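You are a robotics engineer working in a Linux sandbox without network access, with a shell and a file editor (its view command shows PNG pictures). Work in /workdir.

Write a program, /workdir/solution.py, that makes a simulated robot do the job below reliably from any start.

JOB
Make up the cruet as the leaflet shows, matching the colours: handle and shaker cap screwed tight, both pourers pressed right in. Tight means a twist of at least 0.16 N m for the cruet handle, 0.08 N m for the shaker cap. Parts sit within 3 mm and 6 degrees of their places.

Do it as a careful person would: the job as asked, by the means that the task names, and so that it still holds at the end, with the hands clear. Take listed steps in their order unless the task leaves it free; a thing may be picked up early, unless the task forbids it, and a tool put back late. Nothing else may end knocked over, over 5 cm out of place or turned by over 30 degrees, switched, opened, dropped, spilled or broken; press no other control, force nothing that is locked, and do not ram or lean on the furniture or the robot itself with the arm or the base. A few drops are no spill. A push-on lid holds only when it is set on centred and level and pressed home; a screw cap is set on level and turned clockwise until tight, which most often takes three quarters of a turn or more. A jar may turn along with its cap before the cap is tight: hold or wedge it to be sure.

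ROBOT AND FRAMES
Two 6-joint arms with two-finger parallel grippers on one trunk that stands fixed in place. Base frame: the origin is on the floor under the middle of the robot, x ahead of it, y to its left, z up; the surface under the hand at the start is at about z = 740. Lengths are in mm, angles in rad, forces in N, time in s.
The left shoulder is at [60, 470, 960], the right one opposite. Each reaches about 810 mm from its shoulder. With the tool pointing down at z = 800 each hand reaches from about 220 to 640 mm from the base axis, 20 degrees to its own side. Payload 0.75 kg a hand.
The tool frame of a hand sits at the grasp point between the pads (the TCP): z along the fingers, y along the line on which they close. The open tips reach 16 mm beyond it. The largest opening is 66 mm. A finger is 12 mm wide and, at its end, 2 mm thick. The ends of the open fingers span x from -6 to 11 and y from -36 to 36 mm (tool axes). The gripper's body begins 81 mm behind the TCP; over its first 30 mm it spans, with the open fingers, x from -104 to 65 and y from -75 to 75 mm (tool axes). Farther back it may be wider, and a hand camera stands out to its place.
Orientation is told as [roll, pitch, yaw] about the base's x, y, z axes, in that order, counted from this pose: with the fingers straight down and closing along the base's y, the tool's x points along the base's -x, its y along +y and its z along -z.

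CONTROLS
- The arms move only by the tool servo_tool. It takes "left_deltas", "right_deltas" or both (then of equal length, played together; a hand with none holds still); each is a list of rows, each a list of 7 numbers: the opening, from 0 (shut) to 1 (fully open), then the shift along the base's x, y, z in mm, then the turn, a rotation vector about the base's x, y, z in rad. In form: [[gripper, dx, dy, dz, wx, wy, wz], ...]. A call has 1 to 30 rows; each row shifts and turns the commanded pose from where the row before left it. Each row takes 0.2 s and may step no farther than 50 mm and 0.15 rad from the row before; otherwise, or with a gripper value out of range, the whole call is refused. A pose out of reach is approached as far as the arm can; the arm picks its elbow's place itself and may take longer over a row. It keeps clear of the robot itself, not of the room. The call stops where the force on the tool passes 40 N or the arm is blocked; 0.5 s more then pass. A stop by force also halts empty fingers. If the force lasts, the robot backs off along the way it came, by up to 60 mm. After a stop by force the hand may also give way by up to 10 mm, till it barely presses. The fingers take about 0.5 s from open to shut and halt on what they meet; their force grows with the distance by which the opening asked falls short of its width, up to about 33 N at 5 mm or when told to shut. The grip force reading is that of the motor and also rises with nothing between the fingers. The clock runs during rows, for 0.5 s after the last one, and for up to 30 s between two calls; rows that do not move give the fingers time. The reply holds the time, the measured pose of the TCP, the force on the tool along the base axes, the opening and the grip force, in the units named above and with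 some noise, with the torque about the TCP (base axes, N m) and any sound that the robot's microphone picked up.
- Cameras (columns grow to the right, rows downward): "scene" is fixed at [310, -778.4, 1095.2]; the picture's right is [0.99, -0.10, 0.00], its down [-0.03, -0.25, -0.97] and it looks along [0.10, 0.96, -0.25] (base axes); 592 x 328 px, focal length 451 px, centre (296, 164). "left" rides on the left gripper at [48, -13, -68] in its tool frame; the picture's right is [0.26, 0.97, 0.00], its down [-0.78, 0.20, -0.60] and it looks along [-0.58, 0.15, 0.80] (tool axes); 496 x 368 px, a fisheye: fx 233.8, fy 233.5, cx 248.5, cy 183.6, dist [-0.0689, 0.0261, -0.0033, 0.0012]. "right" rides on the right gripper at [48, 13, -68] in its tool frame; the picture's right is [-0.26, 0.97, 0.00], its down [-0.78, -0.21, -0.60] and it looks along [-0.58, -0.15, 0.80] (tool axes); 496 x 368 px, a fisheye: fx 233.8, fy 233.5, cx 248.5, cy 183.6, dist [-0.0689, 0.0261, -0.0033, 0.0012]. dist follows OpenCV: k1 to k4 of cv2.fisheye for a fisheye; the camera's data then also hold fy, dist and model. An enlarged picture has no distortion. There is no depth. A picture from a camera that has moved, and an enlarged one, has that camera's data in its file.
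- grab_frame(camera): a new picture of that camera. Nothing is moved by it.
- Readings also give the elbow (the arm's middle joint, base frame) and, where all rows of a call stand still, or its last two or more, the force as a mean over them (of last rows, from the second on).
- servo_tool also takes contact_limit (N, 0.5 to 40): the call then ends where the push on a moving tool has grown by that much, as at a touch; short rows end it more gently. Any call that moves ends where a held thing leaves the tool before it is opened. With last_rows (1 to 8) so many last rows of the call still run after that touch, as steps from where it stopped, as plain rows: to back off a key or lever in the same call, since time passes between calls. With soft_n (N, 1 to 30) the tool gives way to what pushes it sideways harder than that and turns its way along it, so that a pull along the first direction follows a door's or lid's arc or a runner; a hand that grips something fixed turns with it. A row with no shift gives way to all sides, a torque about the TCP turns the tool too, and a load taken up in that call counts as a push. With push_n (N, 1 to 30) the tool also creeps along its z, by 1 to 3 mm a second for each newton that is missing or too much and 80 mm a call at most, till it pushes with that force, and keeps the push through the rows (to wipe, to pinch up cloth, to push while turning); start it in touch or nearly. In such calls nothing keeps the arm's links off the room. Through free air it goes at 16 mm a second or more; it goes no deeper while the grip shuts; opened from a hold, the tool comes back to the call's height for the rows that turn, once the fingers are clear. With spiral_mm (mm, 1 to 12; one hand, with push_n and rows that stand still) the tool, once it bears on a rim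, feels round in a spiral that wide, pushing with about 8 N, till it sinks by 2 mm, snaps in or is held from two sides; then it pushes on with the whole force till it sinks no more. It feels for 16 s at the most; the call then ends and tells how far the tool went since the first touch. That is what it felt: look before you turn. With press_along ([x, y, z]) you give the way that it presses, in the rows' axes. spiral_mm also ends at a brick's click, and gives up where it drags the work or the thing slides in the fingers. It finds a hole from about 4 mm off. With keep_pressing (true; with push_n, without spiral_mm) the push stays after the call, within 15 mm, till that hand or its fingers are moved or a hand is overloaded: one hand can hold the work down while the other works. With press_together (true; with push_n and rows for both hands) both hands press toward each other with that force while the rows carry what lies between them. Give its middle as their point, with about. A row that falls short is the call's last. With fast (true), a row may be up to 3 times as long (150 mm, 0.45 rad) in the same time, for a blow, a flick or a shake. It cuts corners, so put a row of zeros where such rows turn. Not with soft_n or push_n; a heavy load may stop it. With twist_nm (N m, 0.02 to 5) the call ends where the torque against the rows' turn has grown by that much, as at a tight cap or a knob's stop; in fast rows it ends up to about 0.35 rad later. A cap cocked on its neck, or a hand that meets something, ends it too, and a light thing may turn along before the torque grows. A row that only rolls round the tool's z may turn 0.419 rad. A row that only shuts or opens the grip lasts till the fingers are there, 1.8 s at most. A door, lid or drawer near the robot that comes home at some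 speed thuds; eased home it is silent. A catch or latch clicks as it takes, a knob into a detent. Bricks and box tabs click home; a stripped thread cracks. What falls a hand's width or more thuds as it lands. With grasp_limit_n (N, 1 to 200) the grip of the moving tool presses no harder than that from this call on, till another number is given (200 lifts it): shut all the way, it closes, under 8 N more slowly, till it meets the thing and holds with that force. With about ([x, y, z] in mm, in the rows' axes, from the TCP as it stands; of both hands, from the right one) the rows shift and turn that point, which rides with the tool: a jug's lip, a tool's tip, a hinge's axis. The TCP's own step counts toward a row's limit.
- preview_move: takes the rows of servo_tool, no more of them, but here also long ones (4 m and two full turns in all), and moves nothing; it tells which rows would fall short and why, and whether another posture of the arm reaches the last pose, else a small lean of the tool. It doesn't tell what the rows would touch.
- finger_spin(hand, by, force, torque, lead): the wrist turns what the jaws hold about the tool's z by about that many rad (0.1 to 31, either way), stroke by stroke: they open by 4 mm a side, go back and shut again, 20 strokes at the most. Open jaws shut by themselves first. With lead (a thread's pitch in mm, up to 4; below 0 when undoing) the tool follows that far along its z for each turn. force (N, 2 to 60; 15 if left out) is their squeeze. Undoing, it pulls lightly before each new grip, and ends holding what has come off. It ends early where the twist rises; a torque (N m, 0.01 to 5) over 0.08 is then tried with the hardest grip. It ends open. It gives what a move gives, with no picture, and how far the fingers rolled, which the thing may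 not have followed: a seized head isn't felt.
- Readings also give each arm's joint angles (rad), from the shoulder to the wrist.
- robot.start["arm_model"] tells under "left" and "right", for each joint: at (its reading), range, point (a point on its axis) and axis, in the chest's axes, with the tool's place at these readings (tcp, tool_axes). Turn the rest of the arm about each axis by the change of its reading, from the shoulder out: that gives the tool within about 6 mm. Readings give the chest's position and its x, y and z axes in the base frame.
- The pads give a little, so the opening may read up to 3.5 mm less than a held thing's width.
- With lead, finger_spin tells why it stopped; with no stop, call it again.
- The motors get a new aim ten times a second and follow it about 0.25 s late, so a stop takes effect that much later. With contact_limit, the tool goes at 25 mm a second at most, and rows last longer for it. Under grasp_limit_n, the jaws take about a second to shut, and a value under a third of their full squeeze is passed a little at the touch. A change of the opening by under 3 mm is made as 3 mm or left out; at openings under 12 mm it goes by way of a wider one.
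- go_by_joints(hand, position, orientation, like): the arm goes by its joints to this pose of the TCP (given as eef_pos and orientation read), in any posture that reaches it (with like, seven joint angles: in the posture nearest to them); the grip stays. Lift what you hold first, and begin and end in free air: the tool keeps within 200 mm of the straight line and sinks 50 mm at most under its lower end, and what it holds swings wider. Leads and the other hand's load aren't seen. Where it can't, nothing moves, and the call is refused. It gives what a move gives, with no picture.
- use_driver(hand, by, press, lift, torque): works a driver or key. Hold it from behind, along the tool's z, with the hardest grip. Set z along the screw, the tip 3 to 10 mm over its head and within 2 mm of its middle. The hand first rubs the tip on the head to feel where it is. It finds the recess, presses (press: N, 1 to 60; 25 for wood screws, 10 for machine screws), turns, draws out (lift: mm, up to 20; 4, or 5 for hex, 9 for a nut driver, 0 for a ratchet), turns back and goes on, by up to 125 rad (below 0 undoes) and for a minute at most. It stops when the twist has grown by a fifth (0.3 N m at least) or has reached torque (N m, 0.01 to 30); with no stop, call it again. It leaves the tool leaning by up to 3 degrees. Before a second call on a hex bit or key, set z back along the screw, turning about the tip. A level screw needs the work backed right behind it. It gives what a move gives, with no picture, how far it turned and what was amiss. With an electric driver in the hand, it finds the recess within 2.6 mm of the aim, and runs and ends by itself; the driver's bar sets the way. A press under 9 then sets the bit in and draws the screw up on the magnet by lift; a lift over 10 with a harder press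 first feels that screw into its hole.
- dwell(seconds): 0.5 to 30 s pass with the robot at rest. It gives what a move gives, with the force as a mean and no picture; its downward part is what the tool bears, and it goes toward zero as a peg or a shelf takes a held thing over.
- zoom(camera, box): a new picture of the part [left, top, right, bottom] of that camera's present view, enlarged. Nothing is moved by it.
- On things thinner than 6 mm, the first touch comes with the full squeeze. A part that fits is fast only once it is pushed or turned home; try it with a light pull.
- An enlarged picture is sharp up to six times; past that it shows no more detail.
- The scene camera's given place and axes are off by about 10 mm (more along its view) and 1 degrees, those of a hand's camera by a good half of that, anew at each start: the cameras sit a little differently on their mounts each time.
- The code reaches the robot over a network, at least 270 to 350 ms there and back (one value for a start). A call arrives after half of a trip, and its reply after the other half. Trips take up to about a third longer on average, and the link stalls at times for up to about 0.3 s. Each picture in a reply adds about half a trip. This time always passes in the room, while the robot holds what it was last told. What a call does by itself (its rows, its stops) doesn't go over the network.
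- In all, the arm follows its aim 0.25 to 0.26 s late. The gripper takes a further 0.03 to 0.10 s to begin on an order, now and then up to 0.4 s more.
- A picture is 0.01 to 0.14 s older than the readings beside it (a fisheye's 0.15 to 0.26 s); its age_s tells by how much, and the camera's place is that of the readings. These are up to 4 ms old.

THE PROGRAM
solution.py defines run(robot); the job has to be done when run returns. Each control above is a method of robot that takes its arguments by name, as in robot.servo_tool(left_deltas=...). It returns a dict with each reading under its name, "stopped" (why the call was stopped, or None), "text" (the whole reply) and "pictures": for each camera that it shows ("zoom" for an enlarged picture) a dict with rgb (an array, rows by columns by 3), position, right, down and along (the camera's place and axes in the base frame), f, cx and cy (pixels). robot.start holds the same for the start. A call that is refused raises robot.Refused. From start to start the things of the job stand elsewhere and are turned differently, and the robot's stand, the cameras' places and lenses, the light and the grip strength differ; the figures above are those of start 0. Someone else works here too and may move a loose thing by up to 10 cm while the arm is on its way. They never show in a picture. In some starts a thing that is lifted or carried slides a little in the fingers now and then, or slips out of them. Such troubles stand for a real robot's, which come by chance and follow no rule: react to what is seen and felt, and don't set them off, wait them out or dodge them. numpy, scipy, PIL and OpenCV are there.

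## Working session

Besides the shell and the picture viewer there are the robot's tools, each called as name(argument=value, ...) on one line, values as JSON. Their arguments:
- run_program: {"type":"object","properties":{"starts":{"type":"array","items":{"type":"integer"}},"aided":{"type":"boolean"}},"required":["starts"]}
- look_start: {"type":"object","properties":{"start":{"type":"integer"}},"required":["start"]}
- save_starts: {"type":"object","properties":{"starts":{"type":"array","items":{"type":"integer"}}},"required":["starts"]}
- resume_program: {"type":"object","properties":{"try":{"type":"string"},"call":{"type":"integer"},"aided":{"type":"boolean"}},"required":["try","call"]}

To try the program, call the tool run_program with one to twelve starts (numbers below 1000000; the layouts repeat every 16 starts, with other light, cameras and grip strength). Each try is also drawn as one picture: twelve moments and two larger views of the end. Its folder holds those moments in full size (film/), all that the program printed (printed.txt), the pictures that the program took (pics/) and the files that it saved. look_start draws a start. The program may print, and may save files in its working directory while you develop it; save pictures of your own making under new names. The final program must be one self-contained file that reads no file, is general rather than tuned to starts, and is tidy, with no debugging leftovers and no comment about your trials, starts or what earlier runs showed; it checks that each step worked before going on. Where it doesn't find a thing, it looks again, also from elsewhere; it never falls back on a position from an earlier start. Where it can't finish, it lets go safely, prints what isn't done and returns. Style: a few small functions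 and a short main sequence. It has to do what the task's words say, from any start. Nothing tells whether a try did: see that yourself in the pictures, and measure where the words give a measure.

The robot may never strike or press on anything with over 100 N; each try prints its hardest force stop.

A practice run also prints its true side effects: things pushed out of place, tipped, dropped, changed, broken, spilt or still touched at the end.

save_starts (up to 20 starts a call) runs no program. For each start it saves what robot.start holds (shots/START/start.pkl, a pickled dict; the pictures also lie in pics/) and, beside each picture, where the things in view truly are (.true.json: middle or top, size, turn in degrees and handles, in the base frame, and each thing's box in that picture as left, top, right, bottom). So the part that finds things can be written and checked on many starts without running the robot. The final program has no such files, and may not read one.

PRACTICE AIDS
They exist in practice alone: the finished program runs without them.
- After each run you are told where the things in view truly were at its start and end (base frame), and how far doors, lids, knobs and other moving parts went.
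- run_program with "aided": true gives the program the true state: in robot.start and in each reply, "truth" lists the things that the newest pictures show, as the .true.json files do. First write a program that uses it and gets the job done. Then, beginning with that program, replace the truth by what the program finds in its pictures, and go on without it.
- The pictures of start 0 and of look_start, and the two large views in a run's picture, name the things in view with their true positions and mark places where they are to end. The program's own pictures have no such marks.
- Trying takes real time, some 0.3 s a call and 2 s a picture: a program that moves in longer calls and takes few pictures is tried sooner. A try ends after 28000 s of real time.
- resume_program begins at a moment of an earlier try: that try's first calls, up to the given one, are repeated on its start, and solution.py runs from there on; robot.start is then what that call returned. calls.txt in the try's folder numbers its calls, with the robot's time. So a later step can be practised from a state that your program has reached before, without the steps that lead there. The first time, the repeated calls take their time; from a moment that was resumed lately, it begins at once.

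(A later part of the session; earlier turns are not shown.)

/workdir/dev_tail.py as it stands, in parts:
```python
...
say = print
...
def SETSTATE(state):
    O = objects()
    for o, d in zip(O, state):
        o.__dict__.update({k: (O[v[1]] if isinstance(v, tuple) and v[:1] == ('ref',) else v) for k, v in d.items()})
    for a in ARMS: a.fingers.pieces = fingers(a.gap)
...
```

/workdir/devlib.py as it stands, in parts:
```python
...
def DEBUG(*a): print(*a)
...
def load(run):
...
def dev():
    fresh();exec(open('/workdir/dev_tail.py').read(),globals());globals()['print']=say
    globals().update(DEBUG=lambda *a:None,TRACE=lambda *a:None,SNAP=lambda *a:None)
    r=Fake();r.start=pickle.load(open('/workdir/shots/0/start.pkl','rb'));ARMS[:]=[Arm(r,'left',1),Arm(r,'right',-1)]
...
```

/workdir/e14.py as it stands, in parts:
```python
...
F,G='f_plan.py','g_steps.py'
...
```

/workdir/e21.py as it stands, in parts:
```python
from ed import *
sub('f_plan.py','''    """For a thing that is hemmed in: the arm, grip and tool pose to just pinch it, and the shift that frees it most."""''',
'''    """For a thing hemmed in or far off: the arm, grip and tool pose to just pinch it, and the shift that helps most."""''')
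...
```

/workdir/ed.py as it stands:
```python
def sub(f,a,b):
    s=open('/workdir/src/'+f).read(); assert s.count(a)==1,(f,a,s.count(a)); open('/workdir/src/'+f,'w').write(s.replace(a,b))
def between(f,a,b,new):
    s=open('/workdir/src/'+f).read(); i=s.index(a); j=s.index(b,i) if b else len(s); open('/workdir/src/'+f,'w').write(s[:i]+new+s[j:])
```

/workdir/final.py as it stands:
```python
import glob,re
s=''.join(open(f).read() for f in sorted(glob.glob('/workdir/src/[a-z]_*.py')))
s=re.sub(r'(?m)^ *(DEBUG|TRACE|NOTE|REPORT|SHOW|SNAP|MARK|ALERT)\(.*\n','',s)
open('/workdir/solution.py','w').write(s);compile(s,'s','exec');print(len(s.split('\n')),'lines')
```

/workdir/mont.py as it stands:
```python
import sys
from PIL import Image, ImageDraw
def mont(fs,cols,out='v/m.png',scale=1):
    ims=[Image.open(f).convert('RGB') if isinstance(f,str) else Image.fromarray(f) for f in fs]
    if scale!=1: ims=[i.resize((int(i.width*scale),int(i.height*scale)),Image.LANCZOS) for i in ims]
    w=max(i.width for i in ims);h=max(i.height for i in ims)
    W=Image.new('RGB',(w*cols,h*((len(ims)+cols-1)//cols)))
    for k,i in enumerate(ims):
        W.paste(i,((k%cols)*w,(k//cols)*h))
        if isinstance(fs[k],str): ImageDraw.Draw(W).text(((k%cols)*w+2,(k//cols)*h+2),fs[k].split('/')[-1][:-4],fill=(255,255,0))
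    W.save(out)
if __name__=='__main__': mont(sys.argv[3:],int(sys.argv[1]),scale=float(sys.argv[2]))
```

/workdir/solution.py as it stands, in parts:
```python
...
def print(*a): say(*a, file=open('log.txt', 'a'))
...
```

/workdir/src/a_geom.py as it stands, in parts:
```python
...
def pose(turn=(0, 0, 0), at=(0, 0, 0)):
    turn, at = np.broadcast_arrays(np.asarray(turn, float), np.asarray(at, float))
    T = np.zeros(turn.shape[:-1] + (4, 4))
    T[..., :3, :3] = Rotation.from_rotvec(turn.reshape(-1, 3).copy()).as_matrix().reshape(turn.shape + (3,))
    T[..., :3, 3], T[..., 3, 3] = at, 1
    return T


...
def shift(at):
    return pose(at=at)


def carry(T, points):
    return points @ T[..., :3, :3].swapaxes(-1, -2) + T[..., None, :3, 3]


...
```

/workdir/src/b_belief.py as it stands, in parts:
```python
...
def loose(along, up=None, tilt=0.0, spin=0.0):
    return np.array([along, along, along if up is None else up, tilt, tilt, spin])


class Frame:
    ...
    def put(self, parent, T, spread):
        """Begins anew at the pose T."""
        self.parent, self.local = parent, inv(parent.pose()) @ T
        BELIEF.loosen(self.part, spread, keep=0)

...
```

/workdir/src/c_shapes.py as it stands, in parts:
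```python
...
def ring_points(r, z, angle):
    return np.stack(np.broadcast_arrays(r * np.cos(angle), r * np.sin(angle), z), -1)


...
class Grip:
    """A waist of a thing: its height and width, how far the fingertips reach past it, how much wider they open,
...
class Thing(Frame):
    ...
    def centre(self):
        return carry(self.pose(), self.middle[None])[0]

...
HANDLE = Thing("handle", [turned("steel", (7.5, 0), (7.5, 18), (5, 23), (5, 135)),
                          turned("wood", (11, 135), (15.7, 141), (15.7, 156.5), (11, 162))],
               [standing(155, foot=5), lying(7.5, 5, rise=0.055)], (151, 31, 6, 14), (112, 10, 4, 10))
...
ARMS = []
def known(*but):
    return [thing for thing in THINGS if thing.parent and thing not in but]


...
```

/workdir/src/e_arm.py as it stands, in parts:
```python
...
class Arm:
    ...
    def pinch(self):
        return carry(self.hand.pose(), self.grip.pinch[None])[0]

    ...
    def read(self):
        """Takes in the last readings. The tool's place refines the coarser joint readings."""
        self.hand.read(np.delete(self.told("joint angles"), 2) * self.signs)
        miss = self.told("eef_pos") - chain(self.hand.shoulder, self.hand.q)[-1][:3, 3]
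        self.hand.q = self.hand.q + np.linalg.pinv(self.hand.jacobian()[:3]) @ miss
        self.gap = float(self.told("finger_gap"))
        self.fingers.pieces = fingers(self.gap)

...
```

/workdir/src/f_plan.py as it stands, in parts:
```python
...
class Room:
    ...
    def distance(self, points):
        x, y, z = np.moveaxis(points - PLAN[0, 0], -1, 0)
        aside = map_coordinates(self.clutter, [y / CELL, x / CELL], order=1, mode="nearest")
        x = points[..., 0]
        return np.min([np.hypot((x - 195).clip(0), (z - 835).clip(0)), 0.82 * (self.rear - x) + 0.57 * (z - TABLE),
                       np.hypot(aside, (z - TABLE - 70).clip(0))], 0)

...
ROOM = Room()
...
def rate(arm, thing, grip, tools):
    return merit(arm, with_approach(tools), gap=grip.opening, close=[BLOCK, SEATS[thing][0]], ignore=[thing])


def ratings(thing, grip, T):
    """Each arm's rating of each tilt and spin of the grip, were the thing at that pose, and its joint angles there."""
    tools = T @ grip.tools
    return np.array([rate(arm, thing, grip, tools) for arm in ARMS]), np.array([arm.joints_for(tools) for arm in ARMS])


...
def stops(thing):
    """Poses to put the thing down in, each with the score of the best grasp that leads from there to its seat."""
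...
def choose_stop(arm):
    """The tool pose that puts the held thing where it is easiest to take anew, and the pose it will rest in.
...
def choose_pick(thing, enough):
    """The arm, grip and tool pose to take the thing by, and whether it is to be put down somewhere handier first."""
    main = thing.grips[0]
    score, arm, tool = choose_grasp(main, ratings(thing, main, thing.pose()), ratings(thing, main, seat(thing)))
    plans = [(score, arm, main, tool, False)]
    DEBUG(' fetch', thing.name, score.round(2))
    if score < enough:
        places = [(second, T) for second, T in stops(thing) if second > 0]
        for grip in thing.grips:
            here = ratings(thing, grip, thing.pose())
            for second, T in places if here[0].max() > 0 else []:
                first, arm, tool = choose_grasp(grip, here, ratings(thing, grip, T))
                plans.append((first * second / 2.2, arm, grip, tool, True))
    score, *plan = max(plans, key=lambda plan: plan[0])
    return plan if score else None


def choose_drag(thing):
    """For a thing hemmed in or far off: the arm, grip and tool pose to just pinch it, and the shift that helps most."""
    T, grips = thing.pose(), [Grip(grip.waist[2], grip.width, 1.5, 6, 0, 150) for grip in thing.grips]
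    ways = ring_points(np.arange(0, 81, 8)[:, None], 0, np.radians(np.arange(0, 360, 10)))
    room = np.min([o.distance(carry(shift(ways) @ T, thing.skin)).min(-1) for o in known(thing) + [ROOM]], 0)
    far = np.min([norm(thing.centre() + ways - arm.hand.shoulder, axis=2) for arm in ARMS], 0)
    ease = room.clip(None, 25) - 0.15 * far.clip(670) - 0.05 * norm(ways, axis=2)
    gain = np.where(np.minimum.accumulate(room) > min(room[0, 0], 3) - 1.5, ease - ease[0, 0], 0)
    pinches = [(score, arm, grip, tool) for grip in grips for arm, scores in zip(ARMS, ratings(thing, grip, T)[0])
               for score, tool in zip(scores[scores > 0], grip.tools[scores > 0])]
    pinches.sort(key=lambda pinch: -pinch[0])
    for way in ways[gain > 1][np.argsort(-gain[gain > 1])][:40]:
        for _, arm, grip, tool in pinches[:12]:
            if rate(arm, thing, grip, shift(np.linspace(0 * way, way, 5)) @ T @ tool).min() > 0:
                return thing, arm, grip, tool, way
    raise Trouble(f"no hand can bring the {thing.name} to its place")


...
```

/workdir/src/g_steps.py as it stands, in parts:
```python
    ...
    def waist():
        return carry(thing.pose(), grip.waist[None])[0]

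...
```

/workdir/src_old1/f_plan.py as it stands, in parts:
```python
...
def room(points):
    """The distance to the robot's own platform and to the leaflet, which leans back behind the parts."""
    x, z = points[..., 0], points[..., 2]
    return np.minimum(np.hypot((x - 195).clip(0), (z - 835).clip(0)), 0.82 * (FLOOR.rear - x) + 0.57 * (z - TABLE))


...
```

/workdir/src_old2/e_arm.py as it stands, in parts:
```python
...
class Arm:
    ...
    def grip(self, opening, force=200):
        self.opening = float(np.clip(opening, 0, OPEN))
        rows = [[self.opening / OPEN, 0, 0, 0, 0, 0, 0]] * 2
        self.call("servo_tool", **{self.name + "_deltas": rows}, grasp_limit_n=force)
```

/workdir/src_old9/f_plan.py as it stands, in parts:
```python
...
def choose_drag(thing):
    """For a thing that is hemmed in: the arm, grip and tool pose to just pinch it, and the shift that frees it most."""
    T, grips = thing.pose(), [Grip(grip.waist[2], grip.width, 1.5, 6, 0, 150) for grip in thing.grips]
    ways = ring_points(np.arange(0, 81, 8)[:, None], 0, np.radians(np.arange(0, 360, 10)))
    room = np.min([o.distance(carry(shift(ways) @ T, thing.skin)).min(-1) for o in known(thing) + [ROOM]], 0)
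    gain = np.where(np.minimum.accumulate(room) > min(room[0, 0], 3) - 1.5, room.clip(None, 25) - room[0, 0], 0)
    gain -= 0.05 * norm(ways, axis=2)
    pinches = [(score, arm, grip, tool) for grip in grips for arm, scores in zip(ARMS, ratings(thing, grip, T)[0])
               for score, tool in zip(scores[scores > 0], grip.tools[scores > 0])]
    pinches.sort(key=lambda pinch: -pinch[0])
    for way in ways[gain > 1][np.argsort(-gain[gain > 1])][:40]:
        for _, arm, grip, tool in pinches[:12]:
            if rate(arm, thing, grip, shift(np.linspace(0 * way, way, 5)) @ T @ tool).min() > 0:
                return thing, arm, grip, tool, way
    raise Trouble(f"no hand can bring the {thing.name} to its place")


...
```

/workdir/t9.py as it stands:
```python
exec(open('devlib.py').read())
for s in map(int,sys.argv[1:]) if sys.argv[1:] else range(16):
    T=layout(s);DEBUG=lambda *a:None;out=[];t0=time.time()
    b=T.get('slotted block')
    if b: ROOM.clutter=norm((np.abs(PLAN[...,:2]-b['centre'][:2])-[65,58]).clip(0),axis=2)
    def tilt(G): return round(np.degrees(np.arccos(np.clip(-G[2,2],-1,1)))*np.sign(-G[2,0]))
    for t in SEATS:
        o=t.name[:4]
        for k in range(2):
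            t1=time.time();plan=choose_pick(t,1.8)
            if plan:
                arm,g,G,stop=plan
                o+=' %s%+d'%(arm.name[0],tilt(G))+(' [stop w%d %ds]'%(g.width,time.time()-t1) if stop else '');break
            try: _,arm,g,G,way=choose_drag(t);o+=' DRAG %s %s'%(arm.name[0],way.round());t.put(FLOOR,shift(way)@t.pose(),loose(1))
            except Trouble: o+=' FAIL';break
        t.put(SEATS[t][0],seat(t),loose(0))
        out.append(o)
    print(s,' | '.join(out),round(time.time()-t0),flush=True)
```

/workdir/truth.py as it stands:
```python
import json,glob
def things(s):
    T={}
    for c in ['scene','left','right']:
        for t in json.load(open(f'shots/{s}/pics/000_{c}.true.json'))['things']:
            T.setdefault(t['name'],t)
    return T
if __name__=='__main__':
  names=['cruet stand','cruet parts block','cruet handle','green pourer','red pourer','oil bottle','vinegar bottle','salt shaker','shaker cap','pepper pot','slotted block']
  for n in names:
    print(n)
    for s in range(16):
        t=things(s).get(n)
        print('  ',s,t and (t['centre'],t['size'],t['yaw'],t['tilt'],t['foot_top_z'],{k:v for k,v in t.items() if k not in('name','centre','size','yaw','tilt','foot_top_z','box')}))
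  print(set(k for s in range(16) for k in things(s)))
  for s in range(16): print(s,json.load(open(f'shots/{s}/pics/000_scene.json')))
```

```bash
cd /workdir; cat > t48.py <<'E'
exec(open('devlib.py').read())
dev();state,*_=pickle.load(open(f'runs/050_start147/mark138.pkl','rb'));SETSTATE(state);thing=HANDLE
T, grips = thing.pose(), [Grip(grip.waist[2], grip.width, 1.5, 6, 0, 150) for grip in thing.grips]
ways = ring_points(np.arange(0, 81, 8)[:, None], 0, np.radians(np.arange(0, 360, 10)))
rooms=np.array([o.distance(carry(shift(ways) @ T, thing.skin)).min(-1) for o in known(thing) + [ROOM]]);room=rooms.min(0)
far = np.min([norm(thing.centre() + ways - arm.hand.shoulder, axis=2) for arm in ARMS], 0)
ease = room.clip(None, 25) - 0.15 * far.clip(670) - 0.05 * norm(ways, axis=2)
gain = np.where(np.minimum.accumulate(room) > min(room[0, 0], 3) - 1.5, ease - ease[0, 0], 0)
say(room[::2,6:16].round());say(far[::2,6:16].round());say(gain[::2,6:16].round(1))
pinches = [(score, arm, grip, tool) for grip in grips for arm, scores in zip(ARMS, ratings(thing, grip, T)[0]) for score, tool in zip(scores[scores > 0], grip.tools[scores > 0])]
pinches.sort(key=lambda pinch: -pinch[0])
for way in ways[gain > 1][np.argsort(-gain[gain > 1])][:8]:
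    say(way.round(),[rate(arm, thing, grip, shift(np.linspace(0 * way, way, 5)) @ T @ tool).round(2) for _,arm,grip,tool in pinches[:3]])
E
python3 t48.py
```

```text
[[ 24.  24.  24.  24.  24.  24.  24.  24.  24.  24.]
 [ 14.  14.  14.  13.  14.  15.  16.  18.  17.  14.]
 [  0.   0.   0.   0.   3.   8.  13.  11.   6.   3.]
 [  0.   0.   0.   0.   2.   2.   4.   4.  -3.  -9.]
 [ -3.   0.   0.   0.   5.  -1.  -2.  -6.  -9.  -9.]
 [ -9.   0.   0.   0.   8.  -2.  -4.  -9. -10. -11.]]
[[720. 720. 720. 720. 720. 720. 720. 720. 720. 720.]
 [718. 715. 713. 711. 709. 707. 706. 705. 705. 705.]
 [717. 711. 706. 702. 698. 694. 692. 690. 689. 690.]
 [715. 707. 700. 693. 687. 682. 678. 675. 674. 675.]
 [715. 704. 694. 684. 676. 669. 664. 661. 659. 660.]
 [714. 701. 688. 676. 666. 657. 650. 646. 644. 645.]]
[[  0.    0.    0.    0.    0.    0.    0.    0.    0.    0. ]
 [-10.6 -10.1  -9.7  -9.6  -9.1  -7.9  -5.9  -3.8  -5.6  -7.7]
 [  0.    0.    0.    0.  -19.3 -13.4  -7.8  -9.7 -14.2 -18. ]
 [  0.    0.    0.    0.  -19.  -17.9 -15.9 -15.6   0.    0. ]
 [  0.    0.    0.    0.  -15.4   0.    0.    0.    0.    0. ]
 [  0.    0.    0.    0.  -12.6   0.    0.    0.    0.    0. ]]
```

```bash
cd /workdir; cat > e22.py <<'E'
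from ed import *
sub('f_plan.py','''    """For a thing hemmed in or far off: the arm, grip and tool pose to just pinch it, and the shift that helps most."""''',
'''    """For a thing that is hemmed in: the arm, grip and tool pose to just pinch it, and the shift that frees it most."""''')
sub('f_plan.py','''    far = np.min([norm(thing.centre() + ways - arm.hand.shoulder, axis=2) for arm in ARMS], 0)
    ease = room.clip(None, 25) - 0.15 * far.clip(670) - 0.05 * norm(ways, axis=2)
    gain = np.where(np.minimum.accumulate(room) > min(room[0, 0], 3) - 1.5, ease - ease[0, 0], 0)
''','''    gain = np.where(np.minimum.accumulate(room) > min(room[0, 0], 3) - 1.5, room.clip(None, 25) - room[0, 0], 0)
    gain -= 0.05 * norm(ways, axis=2)
''')
sub('f_plan.py','''        places = [(second, T) for second, T in stops(thing) if second > 0]
''','''        places = [(second, T) for second, T in stops(thing) if second > 0]
        places += [(0.1, thing.pose())] * bool(places)  # a last resort: any grasp, with the place chosen afterwards
''')
E
python3 e22.py; cat > t47.py <<'E'
exec(open('devlib.py').read())
def tilt(G): return round(np.degrees(np.arccos(np.clip(-G[2,2],-1,1)))*np.sign(-G[2,0]))
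for m in (138,168):
    dev();DEBUG=say;state,*_=pickle.load(open(f'runs/050_start147/mark{m:03d}.pkl','rb'));SETSTATE(state);t=HANDLE
    p=choose_pick(t,1.5);say(m,p and (p[0].name,p[1].width,tilt(p[2]),p[3],rate(p[0],t,p[1],(t.pose()@p[2])[None]).round(2)))
    arm=p[0];arm.grip=p[1];t.put(arm.hand,arm.hand.pose()@inv(p[2]),loose(0));say(choose_stop(arm)[1][:3,3].round())
E
python3 t47.py > v/t47.txt & OMP_NUM_THREADS=1 python3 t9.py 6 15 14 > v/t9.txt; wait; cat v/t47.txt v/t9.txt; diff src_old9/f_plan.py src/f_plan.py
```

```text
 fetch handle 0.0
138 ('left', 10, -110, True, array([0.07]))
 set aside handle 0 0
 set aside handle 0.2 1.23
[ 235. -172.  741.]
 fetch handle 0.0
168 ('left', 10, -110, True, array([0.1]))
 set aside handle 0 0
 set aside handle 0.2 1.03
[ 235. -172.  741.]
6 hand l-35 | pepp l+35 | oil  l+0 | vine r+20 | gree l-35 | red  DRAG r [-28. -48.   0.] r-55 | salt l-30 | shak l+15 19
15 hand l-40 | pepp r+60 | oil  l-10 | vine r-10 | gree l+65 | red  DRAG r [ -7. -39.   0.] r-50 | salt l-30 | shak r+15 17
14 hand l-70 [stop w10 3s] | pepp l-20 | oil  l+0 | vine r+20 | gree l+0 | red  r-35 | salt l+35 | shak l+15 8
131a132,151
> def choose_stop(arm):
>     """The tool pose that puts the held thing where it is easiest to take anew, and the pose it will rest in.
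> 
>     If it can't be put down level as it is held, it goes down at the least slant that will do."""
>     thing = arm.held()
>     hold, places = inv(thing.pose()) @ arm.hand.pose(), stops(thing)
>     for slant in (0, 0.2, 0.45, 0.8):
>         choices = [(0, None, None)]
>         for (second, T), lean in itertools.product(places, {slant, -slant}):
>             slanted = T @ about(Y, lean)
>             sunk = carry(T, thing.skin)[:, 2].min() - carry(slanted, thing.skin)[:, 2].min()
>             tools = shift(sunk * Z) @ slanted @ SPINS @ hold
>             choices += zip(rate(arm, thing, arm.grip, tools) * (0.5 + second), tools, T @ SPINS)
>         score, tool, T = max(choices, key=lambda choice: choice[0])
>         DEBUG(' set aside', thing.name, slant, np.round(score, 2))
>         if score:
>             return tool, T
>     raise Trouble(f"there is no place to put the {thing.name} down")
> 
> 
139a160
>         places += [(0.1, thing.pose())] * bool(places)  # a last resort: any grasp, with the place chosen afterwards
```

```bash
cd /workdir; python3 final.py && python3 lint.py && cp solution.py final_v3.py; grep -n "DEBUG\|TRACE\|truth\|open(" solution.py; awk 'length>125' solution.py | wc -l; python3 -c "
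import solution; print('imports ok')"; rm -rf __pycache__/solution*
```

```text
1622 lines
big place 36
unused _eye in outline
big fit 36
unused attr bias
unused attr align
unused attr edges
0
imports ok
```

run_program(starts=[160,161,162,163,164,165,182,167,170,173,174,175])

```text
start 160: the program ran to its end; ended at 2023 s after 1063 calls; force stops 0; side effects: none; picture: runs/051_start160/film.png
truly, at the start (base frame, mm): cruet stand middle [460.0, 23.0, 756.0], turned -89.0 degrees; oil bottle middle [465.0, 197.0, 793.0], turned 21.0 degrees; vinegar bottle middle [369.0, -204.0, 793.0], turned -140.0 degrees; salt shaker middle [398.0, 200.0, 767.0], turned -84.0 degrees; pepper pot middle [473.0, -201.0, 769.0], turned -108.0 degrees; cruet handle middle [593.0, 25.0, 826.0], turned 90.0 degrees; green pourer middle [607.0, 204.0, 751.0], turned 176.0 degrees; red pourer middle [607.0, -108.0, 751.0], turned 88.0 degrees; shaker cap middle [340.0, 141.0, 747.0], turned 75.0 degrees; burner bar middle [583.0, -258.0, 775.0], turned -90.0 degrees; burner bar middle [583.0, -292.0, 775.0], turned -90.0 degrees; cruet parts block middle [593.0, 25.0, 751.0], turned -90.0 degrees; slotted block middle [583.0, -292.0, 751.0], turned -90.0 degrees; burner bar middle [583.0, -326.0, 775.0], turned -90.0 degrees
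truly, at the end (base frame, mm): cruet stand middle [454.0, 37.0, 756.0], turned -80.0 degrees; oil bottle middle [443.0, 93.0, 807.0], turned 10.0 degrees; vinegar bottle middle [463.0, -21.0, 807.0], turned 111.0 degrees; salt shaker middle [404.0, 28.0, 781.0], turned 11.0 degrees; pepper pot middle [503.0, 45.0, 783.0], turned -136.0 degrees; cruet handle middle [454.0, 37.0, 839.0], turned 120.0 degrees; green pourer middle [443.0, 93.0, 876.0], turned 56.0 degrees; red pourer middle [463.0, -21.0, 876.0], turned -100.0 degrees; shaker cap middle [404.0, 28.0, 808.0], turned -28.0 degrees; burner bar middle [583.0, -326.0, 775.0], turned -90.0 degrees; burner bar middle [583.0, -292.0, 775.0], turned -90.0 degrees; burner bar middle [583.0, -258.0, 775.0], turned -90.0 degrees
Trouble: the pepper pot isn't where it was
The cruet is made up.

start 161: the program ran to its end; ended at 2133 s after 1111 calls; force stops 0; side effects: none; picture: runs/051_start161/film.png
truly, at the start (base frame, mm): cruet stand middle [351.0, 85.0, 756.0], turned -97.0 degrees; oil bottle middle [481.0, 235.0, 793.0], turned 90.0 degrees; vinegar bottle middle [412.0, -127.0, 793.0], turned -18.0 degrees; salt shaker middle [402.0, 271.0, 767.0], turned -80.0 degrees; pepper pot middle [539.0, -120.0, 769.0], turned 74.0 degrees; cruet handle middle [543.0, 75.0, 826.0], turned 90.0 degrees; green pourer middle [565.0, 216.0, 751.0], turned -118.0 degrees; red pourer middle [485.0, 77.0, 751.0], turned 164.0 degrees; shaker cap middle [276.0, 248.0, 747.0], turned 85.0 degrees; burner bar middle [533.0, -208.0, 775.0], turned -90.0 degrees; burner bar middle [533.0, -242.0, 775.0], turned -90.0 degrees; cruet parts block middle [543.0, 75.0, 751.0], turned -90.0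 degrees; slotted block middle [533.0, -242.0, 751.0], turned -90.0 degrees; burner bar middle [533.0, -276.0, 775.0], turned -90.0 degrees; cruet leaflet middle [725.0, 83.0, 873.0], turned -86.0 degrees; thumb nut middle [648.0, -225.0, 747.0], turned 90.0 degrees
truly, at the end (base frame, mm): cruet stand middle [344.0, 93.0, 756.0], turned -95.0 degrees; oil bottle middle [349.0, 150.0, 807.0], turned 66.0 degrees; vinegar bottle middle [339.0, 35.0, 807.0], turned -10.0 degrees; salt shaker middle [294.0, 97.0, 781.0], turned -73.0 degrees; pepper pot middle [395.0, 89.0, 783.0], turned -178.0 degrees; cruet handle middle [344.0, 93.0, 839.0], turned -32.0 degrees; green pourer middle [349.0, 150.0, 876.0], turned 43.0 degrees; red pourer middle [339.0, 35.0, 876.0], turned -166.0 degrees; shaker cap middle [294.0, 97.0, 808.0], turned 47.0 degrees; burner bar middle [533.0, -276.0, 775.0], turned -90.0 degrees; burner bar middle [533.0, -242.0, 775.0], turned -90.0 degrees; burner frame middle [555.0, -450.0, 794.0], turned -90.0 degrees; burner bar middle [533.0, -208.0, 775.0], turned -90.0 degrees; slotted block middle [533.0, -242.0, 751.0], turned -90.0 degrees
Trouble: the oil bottle slipped out of the fingers
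Trouble: the oil bottle slipped out of the fingers
The cruet is made up.

start 162: the program ran to its end; ended at 1722 s after 955 calls; force stops 0; side effects: none; picture: runs/051_start162/film.png
truly, at the start (base frame, mm): cruet stand middle [373.0, 19.0, 756.0], turned -99.0 degrees; oil bottle middle [460.0, 195.0, 793.0], turned 83.0 degrees; vinegar bottle middle [307.0, -189.0, 793.0], turned 62.0 degrees; salt shaker middle [372.0, 241.0, 767.0], turned -154.0 degrees; pepper pot middle [382.0, -170.0, 769.0], turned 7.0 degrees; cruet handle middle [558.0, 65.0, 826.0], turned 74.0 degrees; green pourer middle [579.0, 179.0, 751.0], turned -9.0 degrees; red pourer middle [498.0, -165.0, 751.0], turned -101.0 degrees; shaker cap middle [250.0, 173.0, 747.0], turned 80.0 degrees; burner bar middle [533.0, -258.0, 775.0], turned -90.0 degrees; burner bar middle [533.0, -292.0, 775.0], turned -90.0 degrees; cruet parts block middle [558.0, 65.0, 751.0], turned -106.0 degrees; burner bar middle [533.0, -326.0, 775.0], turned -90.0 degrees; slotted block middle [533.0, -292.0, 751.0], turned -90.0 degrees
truly, at the end (base frame, mm): cruet stand middle [366.0, 27.0, 756.0], turned -98.0 degrees; oil bottle middle [374.0, 85.0, 807.0], turned 61.0 degrees; vinegar bottle middle [358.0, -31.0, 807.0], turned 71.0 degrees; salt shaker middle [317.0, 33.0, 781.0], turned 118.0 degrees; pepper pot middle [416.0, 20.0, 783.0], turned -51.0 degrees; cruet handle middle [366.0, 27.0, 839.0], turned 15.0 degrees; green pourer middle [374.0, 85.0, 876.0], turned 38.0 degrees; red pourer middle [358.0, -31.0, 876.0], turned -78.0 degrees; shaker cap middle [317.0, 33.0, 808.0], turned 9.0 degrees; burner bar middle [533.0, -326.0, 775.0], turned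 -90.0 degrees; burner bar middle [533.0, -292.0, 775.0], turned -90.0 degrees; burner bar middle [533.0, -258.0, 775.0], turned -90.0 degrees; slotted block middle [533.0, -292.0, 751.0], turned -90.0 degrees; burner frame middle [555.0, -500.0, 794.0], turned -90.0 degrees
The cruet is made up.

start 163: the program ran to its end; ended at 2016 s after 1006 calls; force stops 0; side effects: none; picture: runs/051_start163/film.png
truly, at the start (base frame, mm): cruet stand middle [353.0, 10.0, 756.0], turned -84.0 degrees; oil bottle middle [408.0, 199.0, 793.0], turned 103.0 degrees; vinegar bottle middle [501.0, -148.0, 793.0], turned 77.0 degrees; salt shaker middle [329.0, 230.0, 767.0], turned 165.0 degrees; pepper pot middle [482.0, -66.0, 769.0], turned 33.0 degrees; cruet handle middle [522.0, 74.0, 826.0], turned 103.0 degrees; green pourer middle [525.0, 176.0, 751.0], turned 95.0 degrees; red pourer middle [554.0, -79.0, 751.0], turned 84.0 degrees; shaker cap middle [261.0, 159.0, 747.0], turned -176.0 degrees; burner bar middle [533.0, -258.0, 775.0], turned -90.0 degrees; cruet parts block middle [522.0, 74.0, 751.0], turned -77.0 degrees; burner bar middle [533.0, -292.0, 775.0], turned -90.0 degrees; slotted block middle [533.0, -292.0, 751.0], turned -90.0 degrees; burner bar middle [533.0, -326.0, 775.0], turned -90.0 degrees; cruet leaflet middle [720.0, 18.0, 873.0], turned -85.0 degrees; thumb nut middle [648.0, -275.0, 747.0], turned 90.0 degrees
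truly, at the end (base frame, mm): cruet stand middle [345.0, 16.0, 756.0], turned -87.0 degrees; oil bottle middle [342.0, 74.0, 807.0], turned 86.0 degrees; vinegar bottle middle [348.0, -43.0, 807.0], turned 89.0 degrees; salt shaker middle [295.0, 14.0, 781.0], turned 102.0 degrees; pepper pot middle [394.0, 18.0, 783.0], turned -43.0 degrees; cruet handle middle [345.0, 16.0, 839.0], turned 45.0 degrees; green pourer middle [342.0, 74.0, 876.0], turned 38.0 degrees; red pourer middle [348.0, -43.0, 876.0], turned -99.0 degrees; shaker cap middle [295.0, 14.0, 808.0], turned -171.0 degrees; burner bar middle [533.0, -326.0, 775.0], turned -90.0 degrees; burner bar middle [533.0, -292.0, 775.0], turned -90.0 degrees; burner bar middle [533.0, -258.0, 775.0], turned -90.0 degrees; slotted block middle [533.0, -292.0, 751.0], turned -90.0 degrees; burner frame middle [555.0, -500.0, 794.0], turned -90.0 degrees
Trouble: the red pourer isn't where it was
The cruet is made up.

start 164: the program ran to its end; ended at 3002 s after 1472 calls; force stops 0; side effects: none; picture: runs/051_start164/film.png
truly, at the start (base frame, mm): cruet stand middle [440.0, 23.0, 756.0], turned -87.0 degrees; oil bottle middle [488.0, 221.0, 793.0], turned -74.0 degrees; vinegar bottle middle [481.0, -196.0, 793.0], turned -173.0 degrees; salt shaker middle [314.0, 85.0, 767.0], turned -75.0 degrees; pepper pot middle [395.0, -189.0, 769.0], turned -67.0 degrees; cruet handle middle [542.0, 76.0, 753.0], turned -87.0 degrees; green pourer middle [613.0, 145.0, 751.0], turned -145.0 degrees; red pourer middle [622.0, -95.0, 751.0], turned -82.0 degrees; shaker cap middle [333.0, 186.0, 747.0], turned 107.0 degrees
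truly, at the end (base frame, mm): cruet stand middle [434.0, 38.0, 756.0], turned -85.0 degrees; oil bottle middle [429.0, 95.0, 807.0], turned -47.0 degrees; vinegar bottle middle [438.0, -21.0, 807.0], turned 135.0 degrees; salt shaker middle [383.0, 33.0, 781.0], turned -43.0 degrees; pepper pot middle [483.0, 41.0, 783.0], turned -85.0 degrees; cruet handle middle [434.0, 38.0, 839.0], turned -176.0 degrees; green pourer middle [429.0, 95.0, 876.0], turned 98.0 degrees; red pourer middle [438.0, -21.0, 876.0], turned -82.0 degrees; shaker cap middle [383.0, 33.0, 808.0], turned -82.0 degrees; burner bar middle [583.0, -326.0, 775.0], turned -90.0 degrees; burner bar middle [583.0, -292.0, 775.0], turned -90.0 degrees; burner bar middle [583.0, -258.0, 775.0], turned -90.0 degrees; slotted block middle [583.0, -292.0, 751.0], turned -90.0 degrees
Trouble: the green pourer doesn't go down
Trouble: can't find the oil bottle
Trouble: the green pourer isn't where it was
Trouble: the oil bottle isn't where it was
Trouble: the oil bottle isn't where it was
Trouble: the oil bottle isn't where it was
Trouble: the green pourer isn't where it was
The cruet is made up.

start 165: the program ran to its end; ended at 1733 s after 919 calls; force stops 0; side effects: none; picture: runs/051_start165/film.png
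truly, at the start (base frame, mm): cruet stand middle [398.0, 75.0, 756.0], turned -90.0 degrees; oil bottle middle [553.0, 236.0, 793.0], turned -75.0 degrees; vinegar bottle middle [259.0, -110.0, 793.0], turned 12.0 degrees; salt shaker middle [444.0, 263.0, 767.0], turned -128.0 degrees; pepper pot middle [398.0, -199.0, 769.0], turned -91.0 degrees; cruet handle middle [561.0, 85.0, 826.0], turned 87.0 degrees; green pourer middle [564.0, 145.0, 779.0], turned -93.0 degrees; red pourer middle [499.0, -102.0, 751.0], turned -110.0 degrees; shaker cap middle [339.0, 243.0, 747.0], turned 79.0 degrees; burner bar middle [533.0, -208.0, 775.0], turned -90.0 degrees; burner bar middle [533.0, -242.0, 775.0], turned -90.0 degrees; burner bar middle [533.0, -276.0, 775.0], turned -90.0 degrees; slotted block middle [533.0, -242.0, 751.0], turned -90.0 degrees; thumb nut middle [648.0, -225.0, 747.0], turned 90.0 degrees; cruet parts block middle [561.0, 85.0, 751.0], turned -93.0 degrees; thumb nut middle [648.0, -285.0, 747.0], turned 90.0 degrees
truly, at the end (base frame, mm): cruet stand middle [387.0, 83.0, 756.0], turned -93.0 degrees; oil bottle middle [389.0, 141.0, 807.0], turned -81.0 degrees; vinegar bottle middle [384.0, 24.0, 807.0], turned -101.0 degrees; salt shaker middle [337.0, 84.0, 781.0], turned -166.0 degrees; pepper pot middle [436.0, 81.0, 783.0], turned -94.0 degrees; cruet handle middle [387.0, 83.0, 839.0], turned 14.0 degrees; green pourer middle [389.0, 141.0, 876.0], turned -149.0 degrees; red pourer middle [384.0, 24.0, 876.0], turned -81.0 degrees; shaker cap middle [337.0, 84.0, 808.0], turned 167.0 degrees; burner bar middle [533.0, -276.0, 775.0], turned -90.0 degrees; burner bar middle [533.0, -242.0, 775.0], turned -90.0 degrees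; burner frame middle [555.0, -450.0, 794.0], turned -90.0 degrees; burner bar middle [533.0, -208.0, 775.0], turned -90.0 degrees; slotted block middle [533.0, -242.0, 751.0], turned -90.0 degrees
The cruet is made up.

start 182: the program ran to its end; ended at 2107 s after 1151 calls; force stops 0; side effects: none; picture: runs/051_start182/film.png
truly, at the start (base frame, mm): cruet stand middle [448.0, 75.0, 756.0], turned -90.0 degrees; oil bottle middle [490.0, 249.0, 793.0], turned -106.0 degrees; vinegar bottle middle [497.0, -157.0, 793.0], turned -104.0 degrees; salt shaker middle [396.0, 248.0, 767.0], turned 116.0 degrees; pepper pot middle [294.0, -75.0, 769.0], turned -142.0 degrees; cruet handle middle [593.0, 75.0, 826.0], turned 90.0 degrees; green pourer middle [615.0, 206.0, 751.0], turned -133.0 degrees; red pourer middle [559.0, 0.0, 751.0], turned 21.0 degrees; shaker cap middle [285.0, 97.0, 747.0], turned 95.0 degrees; burner bar middle [583.0, -208.0, 775.0], turned -90.0 degrees; burner bar middle [583.0, -242.0, 775.0], turned -90.0 degrees; cruet parts block middle [593.0, 75.0, 751.0], turned -90.0 degrees; burner bar middle [583.0, -276.0, 775.0], turned -90.0 degrees; slotted block middle [583.0, -242.0, 751.0], turned -90.0 degrees; thumb nut middle [698.0, -225.0, 747.0], turned 90.0 degrees
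truly, at the end (base frame, mm): cruet stand middle [446.0, 76.0, 756.0], turned -91.0 degrees; oil bottle middle [446.0, 134.0, 807.0], turned -126.0 degrees; vinegar bottle middle [444.0, 18.0, 807.0], turned -155.0 degrees; salt shaker middle [396.0, 76.0, 781.0], turned 93.0 degrees; pepper pot middle [496.0, 74.0, 783.0], turned -123.0 degrees; cruet handle middle [446.0, 76.0, 839.0], turned 57.0 degrees; green pourer middle [446.0, 134.0, 876.0], turned 60.0 degrees; red pourer middle [444.0, 18.0, 876.0], turned 159.0 degrees; shaker cap middle [396.0, 76.0, 808.0], turned 37.0 degrees; burner bar middle [583.0, -276.0, 775.0], turned -90.0 degrees; burner bar middle [583.0, -242.0, 775.0], turned -90.0 degrees; burner frame middle [605.0, -450.0, 794.0], turned -90.0 degrees
Trouble: the handle doesn't go down
The cruet is made up.

start 167: the program ran to its end; ended at 2023 s after 1047 calls; force stops 0; side effects: none; picture: runs/051_start167/film.png
truly, at the start (base frame, mm): cruet stand middle [384.0, 32.0, 756.0], turned -89.0 degrees; oil bottle middle [411.0, 209.0, 793.0], turned 51.0 degrees; vinegar bottle middle [463.0, -123.0, 793.0], turned -129.0 degrees; salt shaker middle [334.0, 227.0, 767.0], turned 91.0 degrees; pepper pot middle [299.0, -170.0, 769.0], turned 139.0 degrees; cruet handle middle [544.0, 75.0, 826.0], turned 92.0 degrees; green pourer middle [502.0, 131.0, 751.0], turned 148.0 degrees; red pourer middle [560.0, -154.0, 751.0], turned 82.0 degrees; shaker cap middle [263.0, 190.0, 747.0], turned 91.0 degrees; burner bar middle [533.0, -258.0, 775.0], turned -90.0 degrees; burner bar middle [533.0, -292.0, 775.0], turned -90.0 degrees; burner bar middle [533.0, -326.0, 775.0], turned -90.0 degrees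; slotted block middle [533.0, -292.0, 751.0], turned -90.0 degrees; cruet parts block middle [544.0, 75.0, 751.0], turned -88.0 degrees
truly, at the end (base frame, mm): cruet stand middle [379.0, 43.0, 756.0], turned -89.0 degrees; oil bottle middle [378.0, 100.0, 807.0], turned 32.0 degrees; vinegar bottle middle [381.0, -16.0, 807.0], turned -117.0 degrees; salt shaker middle [329.0, 42.0, 781.0], turned 55.0 degrees; pepper pot middle [430.0, 43.0, 783.0], turned 92.0 degrees; cruet handle middle [379.0, 43.0, 839.0], turned 30.0 degrees; green pourer middle [378.0, 100.0, 876.0], turned 53.0 degrees; red pourer middle [380.0, -16.0, 877.0], turned -104.0 degrees; shaker cap middle [329.0, 42.0, 808.0], turned 94.0 degrees; burner bar middle [533.0, -326.0, 775.0], turned -90.0 degrees; burner bar middle [533.0, -292.0, 775.0], turned -90.0 degrees; burner bar middle [533.0, -258.0, 775.0], turned -90.0 degrees; slotted block middle [533.0, -292.0, 751.0], turned -90.0 degrees; burner frame middle [555.0, -500.0, 794.0], turned -90.0 degrees
The cruet is made up.

start 170: the program ran to its end; ended at 1907 s after 1042 calls; force stops 0; side effects: none; picture: runs/051_start170/film.png
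truly, at the start (base frame, mm): cruet stand middle [448.0, 25.0, 756.0], turned -90.0 degrees; oil bottle middle [318.0, 91.0, 793.0], turned -147.0 degrees; vinegar bottle middle [485.0, -128.0, 793.0], turned 38.0 degrees; salt shaker middle [456.0, 214.0, 767.0], turned 79.0 degrees; pepper pot middle [394.0, -151.0, 769.0], turned -10.0 degrees; cruet handle middle [597.0, 120.0, 826.0], turned 101.0 degrees; green pourer middle [586.0, 179.0, 779.0], turned -79.0 degrees; red pourer middle [585.0, -132.0, 751.0], turned 5.0 degrees; shaker cap middle [358.0, 221.0, 747.0], turned 58.0 degrees; cruet parts block middle [597.0, 120.0, 751.0], turned -79.0 degrees; burner bar middle [583.0, -258.0, 775.0], turned -90.0 degrees; burner bar middle [583.0, -292.0, 775.0], turned -90.0 degrees; burner bar middle [583.0, -326.0, 775.0], turned -90.0 degrees; slotted block middle [583.0, -292.0, 751.0], turned -90.0 degrees
truly, at the end (base frame, mm): cruet stand middle [435.0, 36.0, 756.0], turned -85.0 degrees; oil bottle middle [430.0, 94.0, 807.0], turned -143.0 degrees; vinegar bottle middle [441.0, -22.0, 807.0], turned 4.0 degrees; salt shaker middle [385.0, 31.0, 781.0], turned -177.0 degrees; pepper pot middle [486.0, 41.0, 783.0], turned -50.0 degrees; cruet handle middle [435.0, 36.0, 839.0], turned 63.0 degrees; green pourer middle [430.0, 94.0, 876.0], turned -122.0 degrees; red pourer middle [441.0, -22.0, 876.0], turned -87.0 degrees; shaker cap middle [385.0, 31.0, 808.0], turned -73.0 degrees; burner bar middle [583.0, -326.0, 775.0], turned -90.0 degrees; burner bar middle [583.0, -292.0, 775.0], turned -90.0 degrees; burner bar middle [583.0, -258.0, 775.0], turned -90.0 degrees; slotted block middle [583.0, -292.0, 751.0], turned -90.0 degrees
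Trouble: the pepper pot slipped out of the fingers
The cruet is made up.

start 173: the program ran to its end; ended at 561 s after 235 calls; force stops 0; side effects: none; picture: runs/051_start173/film.png
truly, at the start (base frame, mm): cruet stand middle [366.0, 126.0, 756.0], turned -91.0 degrees; oil bottle middle [466.0, 307.0, 793.0], turned -8.0 degrees; vinegar bottle middle [527.0, -76.0, 793.0], turned 149.0 degrees; salt shaker middle [338.0, 269.0, 767.0], turned 41.0 degrees; pepper pot middle [415.0, -62.0, 769.0], turned -10.0 degrees; cruet handle middle [526.0, 115.0, 826.0], turned 88.0 degrees; green pourer middle [570.0, 269.0, 751.0], turned 31.0 degrees; red pourer middle [524.0, 55.0, 779.0], turned -92.0 degrees; shaker cap middle [245.0, 254.0, 747.0], turned 109.0 degrees; cruet parts block middle [526.0, 115.0, 751.0], turned -92.0 degrees; burner bar middle [533.0, -158.0, 775.0], turned -90.0 degrees; burner bar middle [533.0, -192.0, 775.0], turned -90.0 degrees; burner bar middle [533.0, -226.0, 775.0], turned -90.0 degrees; slotted block middle [533.0, -192.0, 751.0], turned -90.0 degrees; cruet leaflet middle [744.0, 110.0, 873.0], turned -83.0 degrees
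truly, at the end (base frame, mm): cruet stand middle [366.0, 126.0, 756.0], turned -91.0 degrees; oil bottle middle [466.0, 307.0, 793.0], turned -8.0 degrees; vinegar bottle middle [527.0, -76.0, 793.0], turned 149.0 degrees; salt shaker middle [338.0, 269.0, 767.0], turned 41.0 degrees; pepper pot middle [415.0, -62.0, 769.0], turned -10.0 degrees; cruet handle middle [314.0, 85.0, 761.0], turned 129.0 degrees; green pourer middle [570.0, 269.0, 751.0], turned 31.0 degrees; red pourer middle [524.0, 55.0, 779.0], turned -91.0 degrees; shaker cap middle [245.0, 254.0, 747.0], turned 109.0 degrees; burner frame middle [555.0, -400.0, 794.0], turned -90.0 degrees; burner bar middle [533.0, -226.0, 775.0], turned -90.0 degrees; burner bar middle [533.0, -192.0, 775.0], turned -90.0 degrees; burner bar middle [533.0, -574.0, 775.0], turned -90.0 degrees
Trouble: the handle slipped out of the fingers
Trouble: the handle isn't where it was
Trouble: the handle isn't where it was
Trouble: the handle isn't where it was
Trouble: the handle isn't where it was
Not done: handle, pepper pot, oil bottle, vinegar bottle, green pourer, red pourer, salt shaker, shaker cap

start 174: the program ran to its end; ended at 1757 s after 940 calls; force stops 0; side effects: none; picture: runs/051_start174/film.png
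truly, at the start (base frame, mm): cruet stand middle [386.0, 113.0, 756.0], turned -93.0 degrees; oil bottle middle [579.0, 308.0, 793.0], turned -3.0 degrees; vinegar bottle middle [351.0, -137.0, 793.0], turned 83.0 degrees; salt shaker middle [409.0, 318.0, 767.0], turned 36.0 degrees; pepper pot middle [327.0, -28.0, 769.0], turned -145.0 degrees; cruet handle middle [603.0, 83.0, 752.0], turned 176.0 degrees; green pourer middle [535.0, 187.0, 779.0], turned -83.0 degrees; red pourer middle [557.0, -37.0, 751.0], turned -90.0 degrees; shaker cap middle [278.0, 264.0, 747.0], turned 75.0 degrees; burner bar middle [533.0, -158.0, 775.0], turned -90.0 degrees; burner bar middle [533.0, -192.0, 775.0], turned -90.0 degrees; burner bar middle [533.0, -226.0, 775.0], turned -90.0 degrees; slotted block middle [533.0, -192.0, 751.0], turned -90.0 degrees; cruet parts block middle [543.0, 128.0, 751.0], turned -83.0 degrees; thumb nut middle [648.0, -175.0, 747.0], turned 90.0 degrees; thumb nut middle [648.0, -235.0, 747.0], turned 90.0 degrees
truly, at the end (base frame, mm): cruet stand middle [385.0, 116.0, 756.0], turned -87.0 degrees; oil bottle middle [382.0, 175.0, 807.0], turned -7.0 degrees; vinegar bottle middle [389.0, 59.0, 807.0], turned -27.0 degrees; salt shaker middle [335.0, 114.0, 781.0], turned 18.0 degrees; pepper pot middle [435.0, 119.0, 783.0], turned -156.0 degrees; cruet handle middle [385.0, 116.0, 839.0], turned 126.0 degrees; green pourer middle [382.0, 175.0, 876.0], turned -106.0 degrees; red pourer middle [389.0, 59.0, 876.0], turned -147.0 degrees; shaker cap middle [335.0, 114.0, 808.0], turned -175.0 degrees; burner frame middle [555.0, -400.0, 794.0], turned -90.0 degrees; burner bar middle [533.0, -226.0, 775.0], turned -90.0 degrees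; burner bar middle [533.0, -192.0, 775.0], turned -90.0 degrees; burner bar middle [533.0, -574.0, 775.0], turned -90.0 degrees; burner bar middle [533.0, -158.0, 775.0], turned -90.0 degrees; slotted block middle [533.0, -192.0, 751.0], turned -90.0 degrees
The cruet is made up.

start 175: the program ran to its end; ended at 2138 s after 1113 calls; force stops 0; side effects: none; picture: runs/051_start175/film.png
truly, at the start (base frame, mm): cruet stand middle [442.0, 29.0, 756.0], turned -83.0 degrees; oil bottle middle [589.0, 193.0, 793.0], turned -89.0 degrees; vinegar bottle middle [524.0, -178.0, 793.0], turned 1.0 degrees; salt shaker middle [405.0, 178.0, 767.0], turned 177.0 degrees; pepper pot middle [406.0, -181.0, 769.0], turned -30.0 degrees; cruet handle middle [593.0, 22.0, 826.0], turned 96.0 degrees; green pourer middle [509.0, 186.0, 751.0], turned -84.0 degrees; red pourer middle [610.0, -74.0, 751.0], turned -105.0 degrees; shaker cap middle [291.0, 89.0, 747.0], turned 103.0 degrees; burner bar middle [583.0, -258.0, 775.0], turned -90.0 degrees; burner bar middle [583.0, -292.0, 775.0], turned -90.0 degrees; burner bar middle [583.0, -326.0, 775.0], turned -90.0 degrees; slotted block middle [583.0, -292.0, 751.0], turned -90.0 degrees; cruet parts block middle [593.0, 22.0, 751.0], turned -84.0 degrees; thumb nut middle [698.0, -275.0, 747.0], turned 90.0 degrees; thumb nut middle [698.0, -335.0, 747.0], turned 90.0 degrees
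truly, at the end (base frame, mm): cruet stand middle [408.0, 19.0, 756.0], turned -62.0 degrees; oil bottle middle [381.0, 71.0, 807.0], turned -142.0 degrees; vinegar bottle middle [436.0, -33.0, 807.0], turned -13.0 degrees; salt shaker middle [365.0, -4.0, 781.0], turned -115.0 degrees; pepper pot middle [453.0, 43.0, 783.0], turned -23.0 degrees; cruet handle middle [408.0, 19.0, 839.0], turned 76.0 degrees; green pourer middle [381.0, 71.0, 876.0], turned 51.0 degrees; red pourer middle [436.0, -33.0, 876.0], turned -174.0 degrees; shaker cap middle [365.0, -4.0, 808.0], turned -40.0 degrees; burner bar middle [583.0, -326.0, 775.0], turned -90.0 degrees; burner bar middle [583.0, -292.0, 775.0], turned -90.0 degrees; burner bar middle [583.0, -258.0, 775.0], turned -90.0 degrees
The cruet is made up.
```

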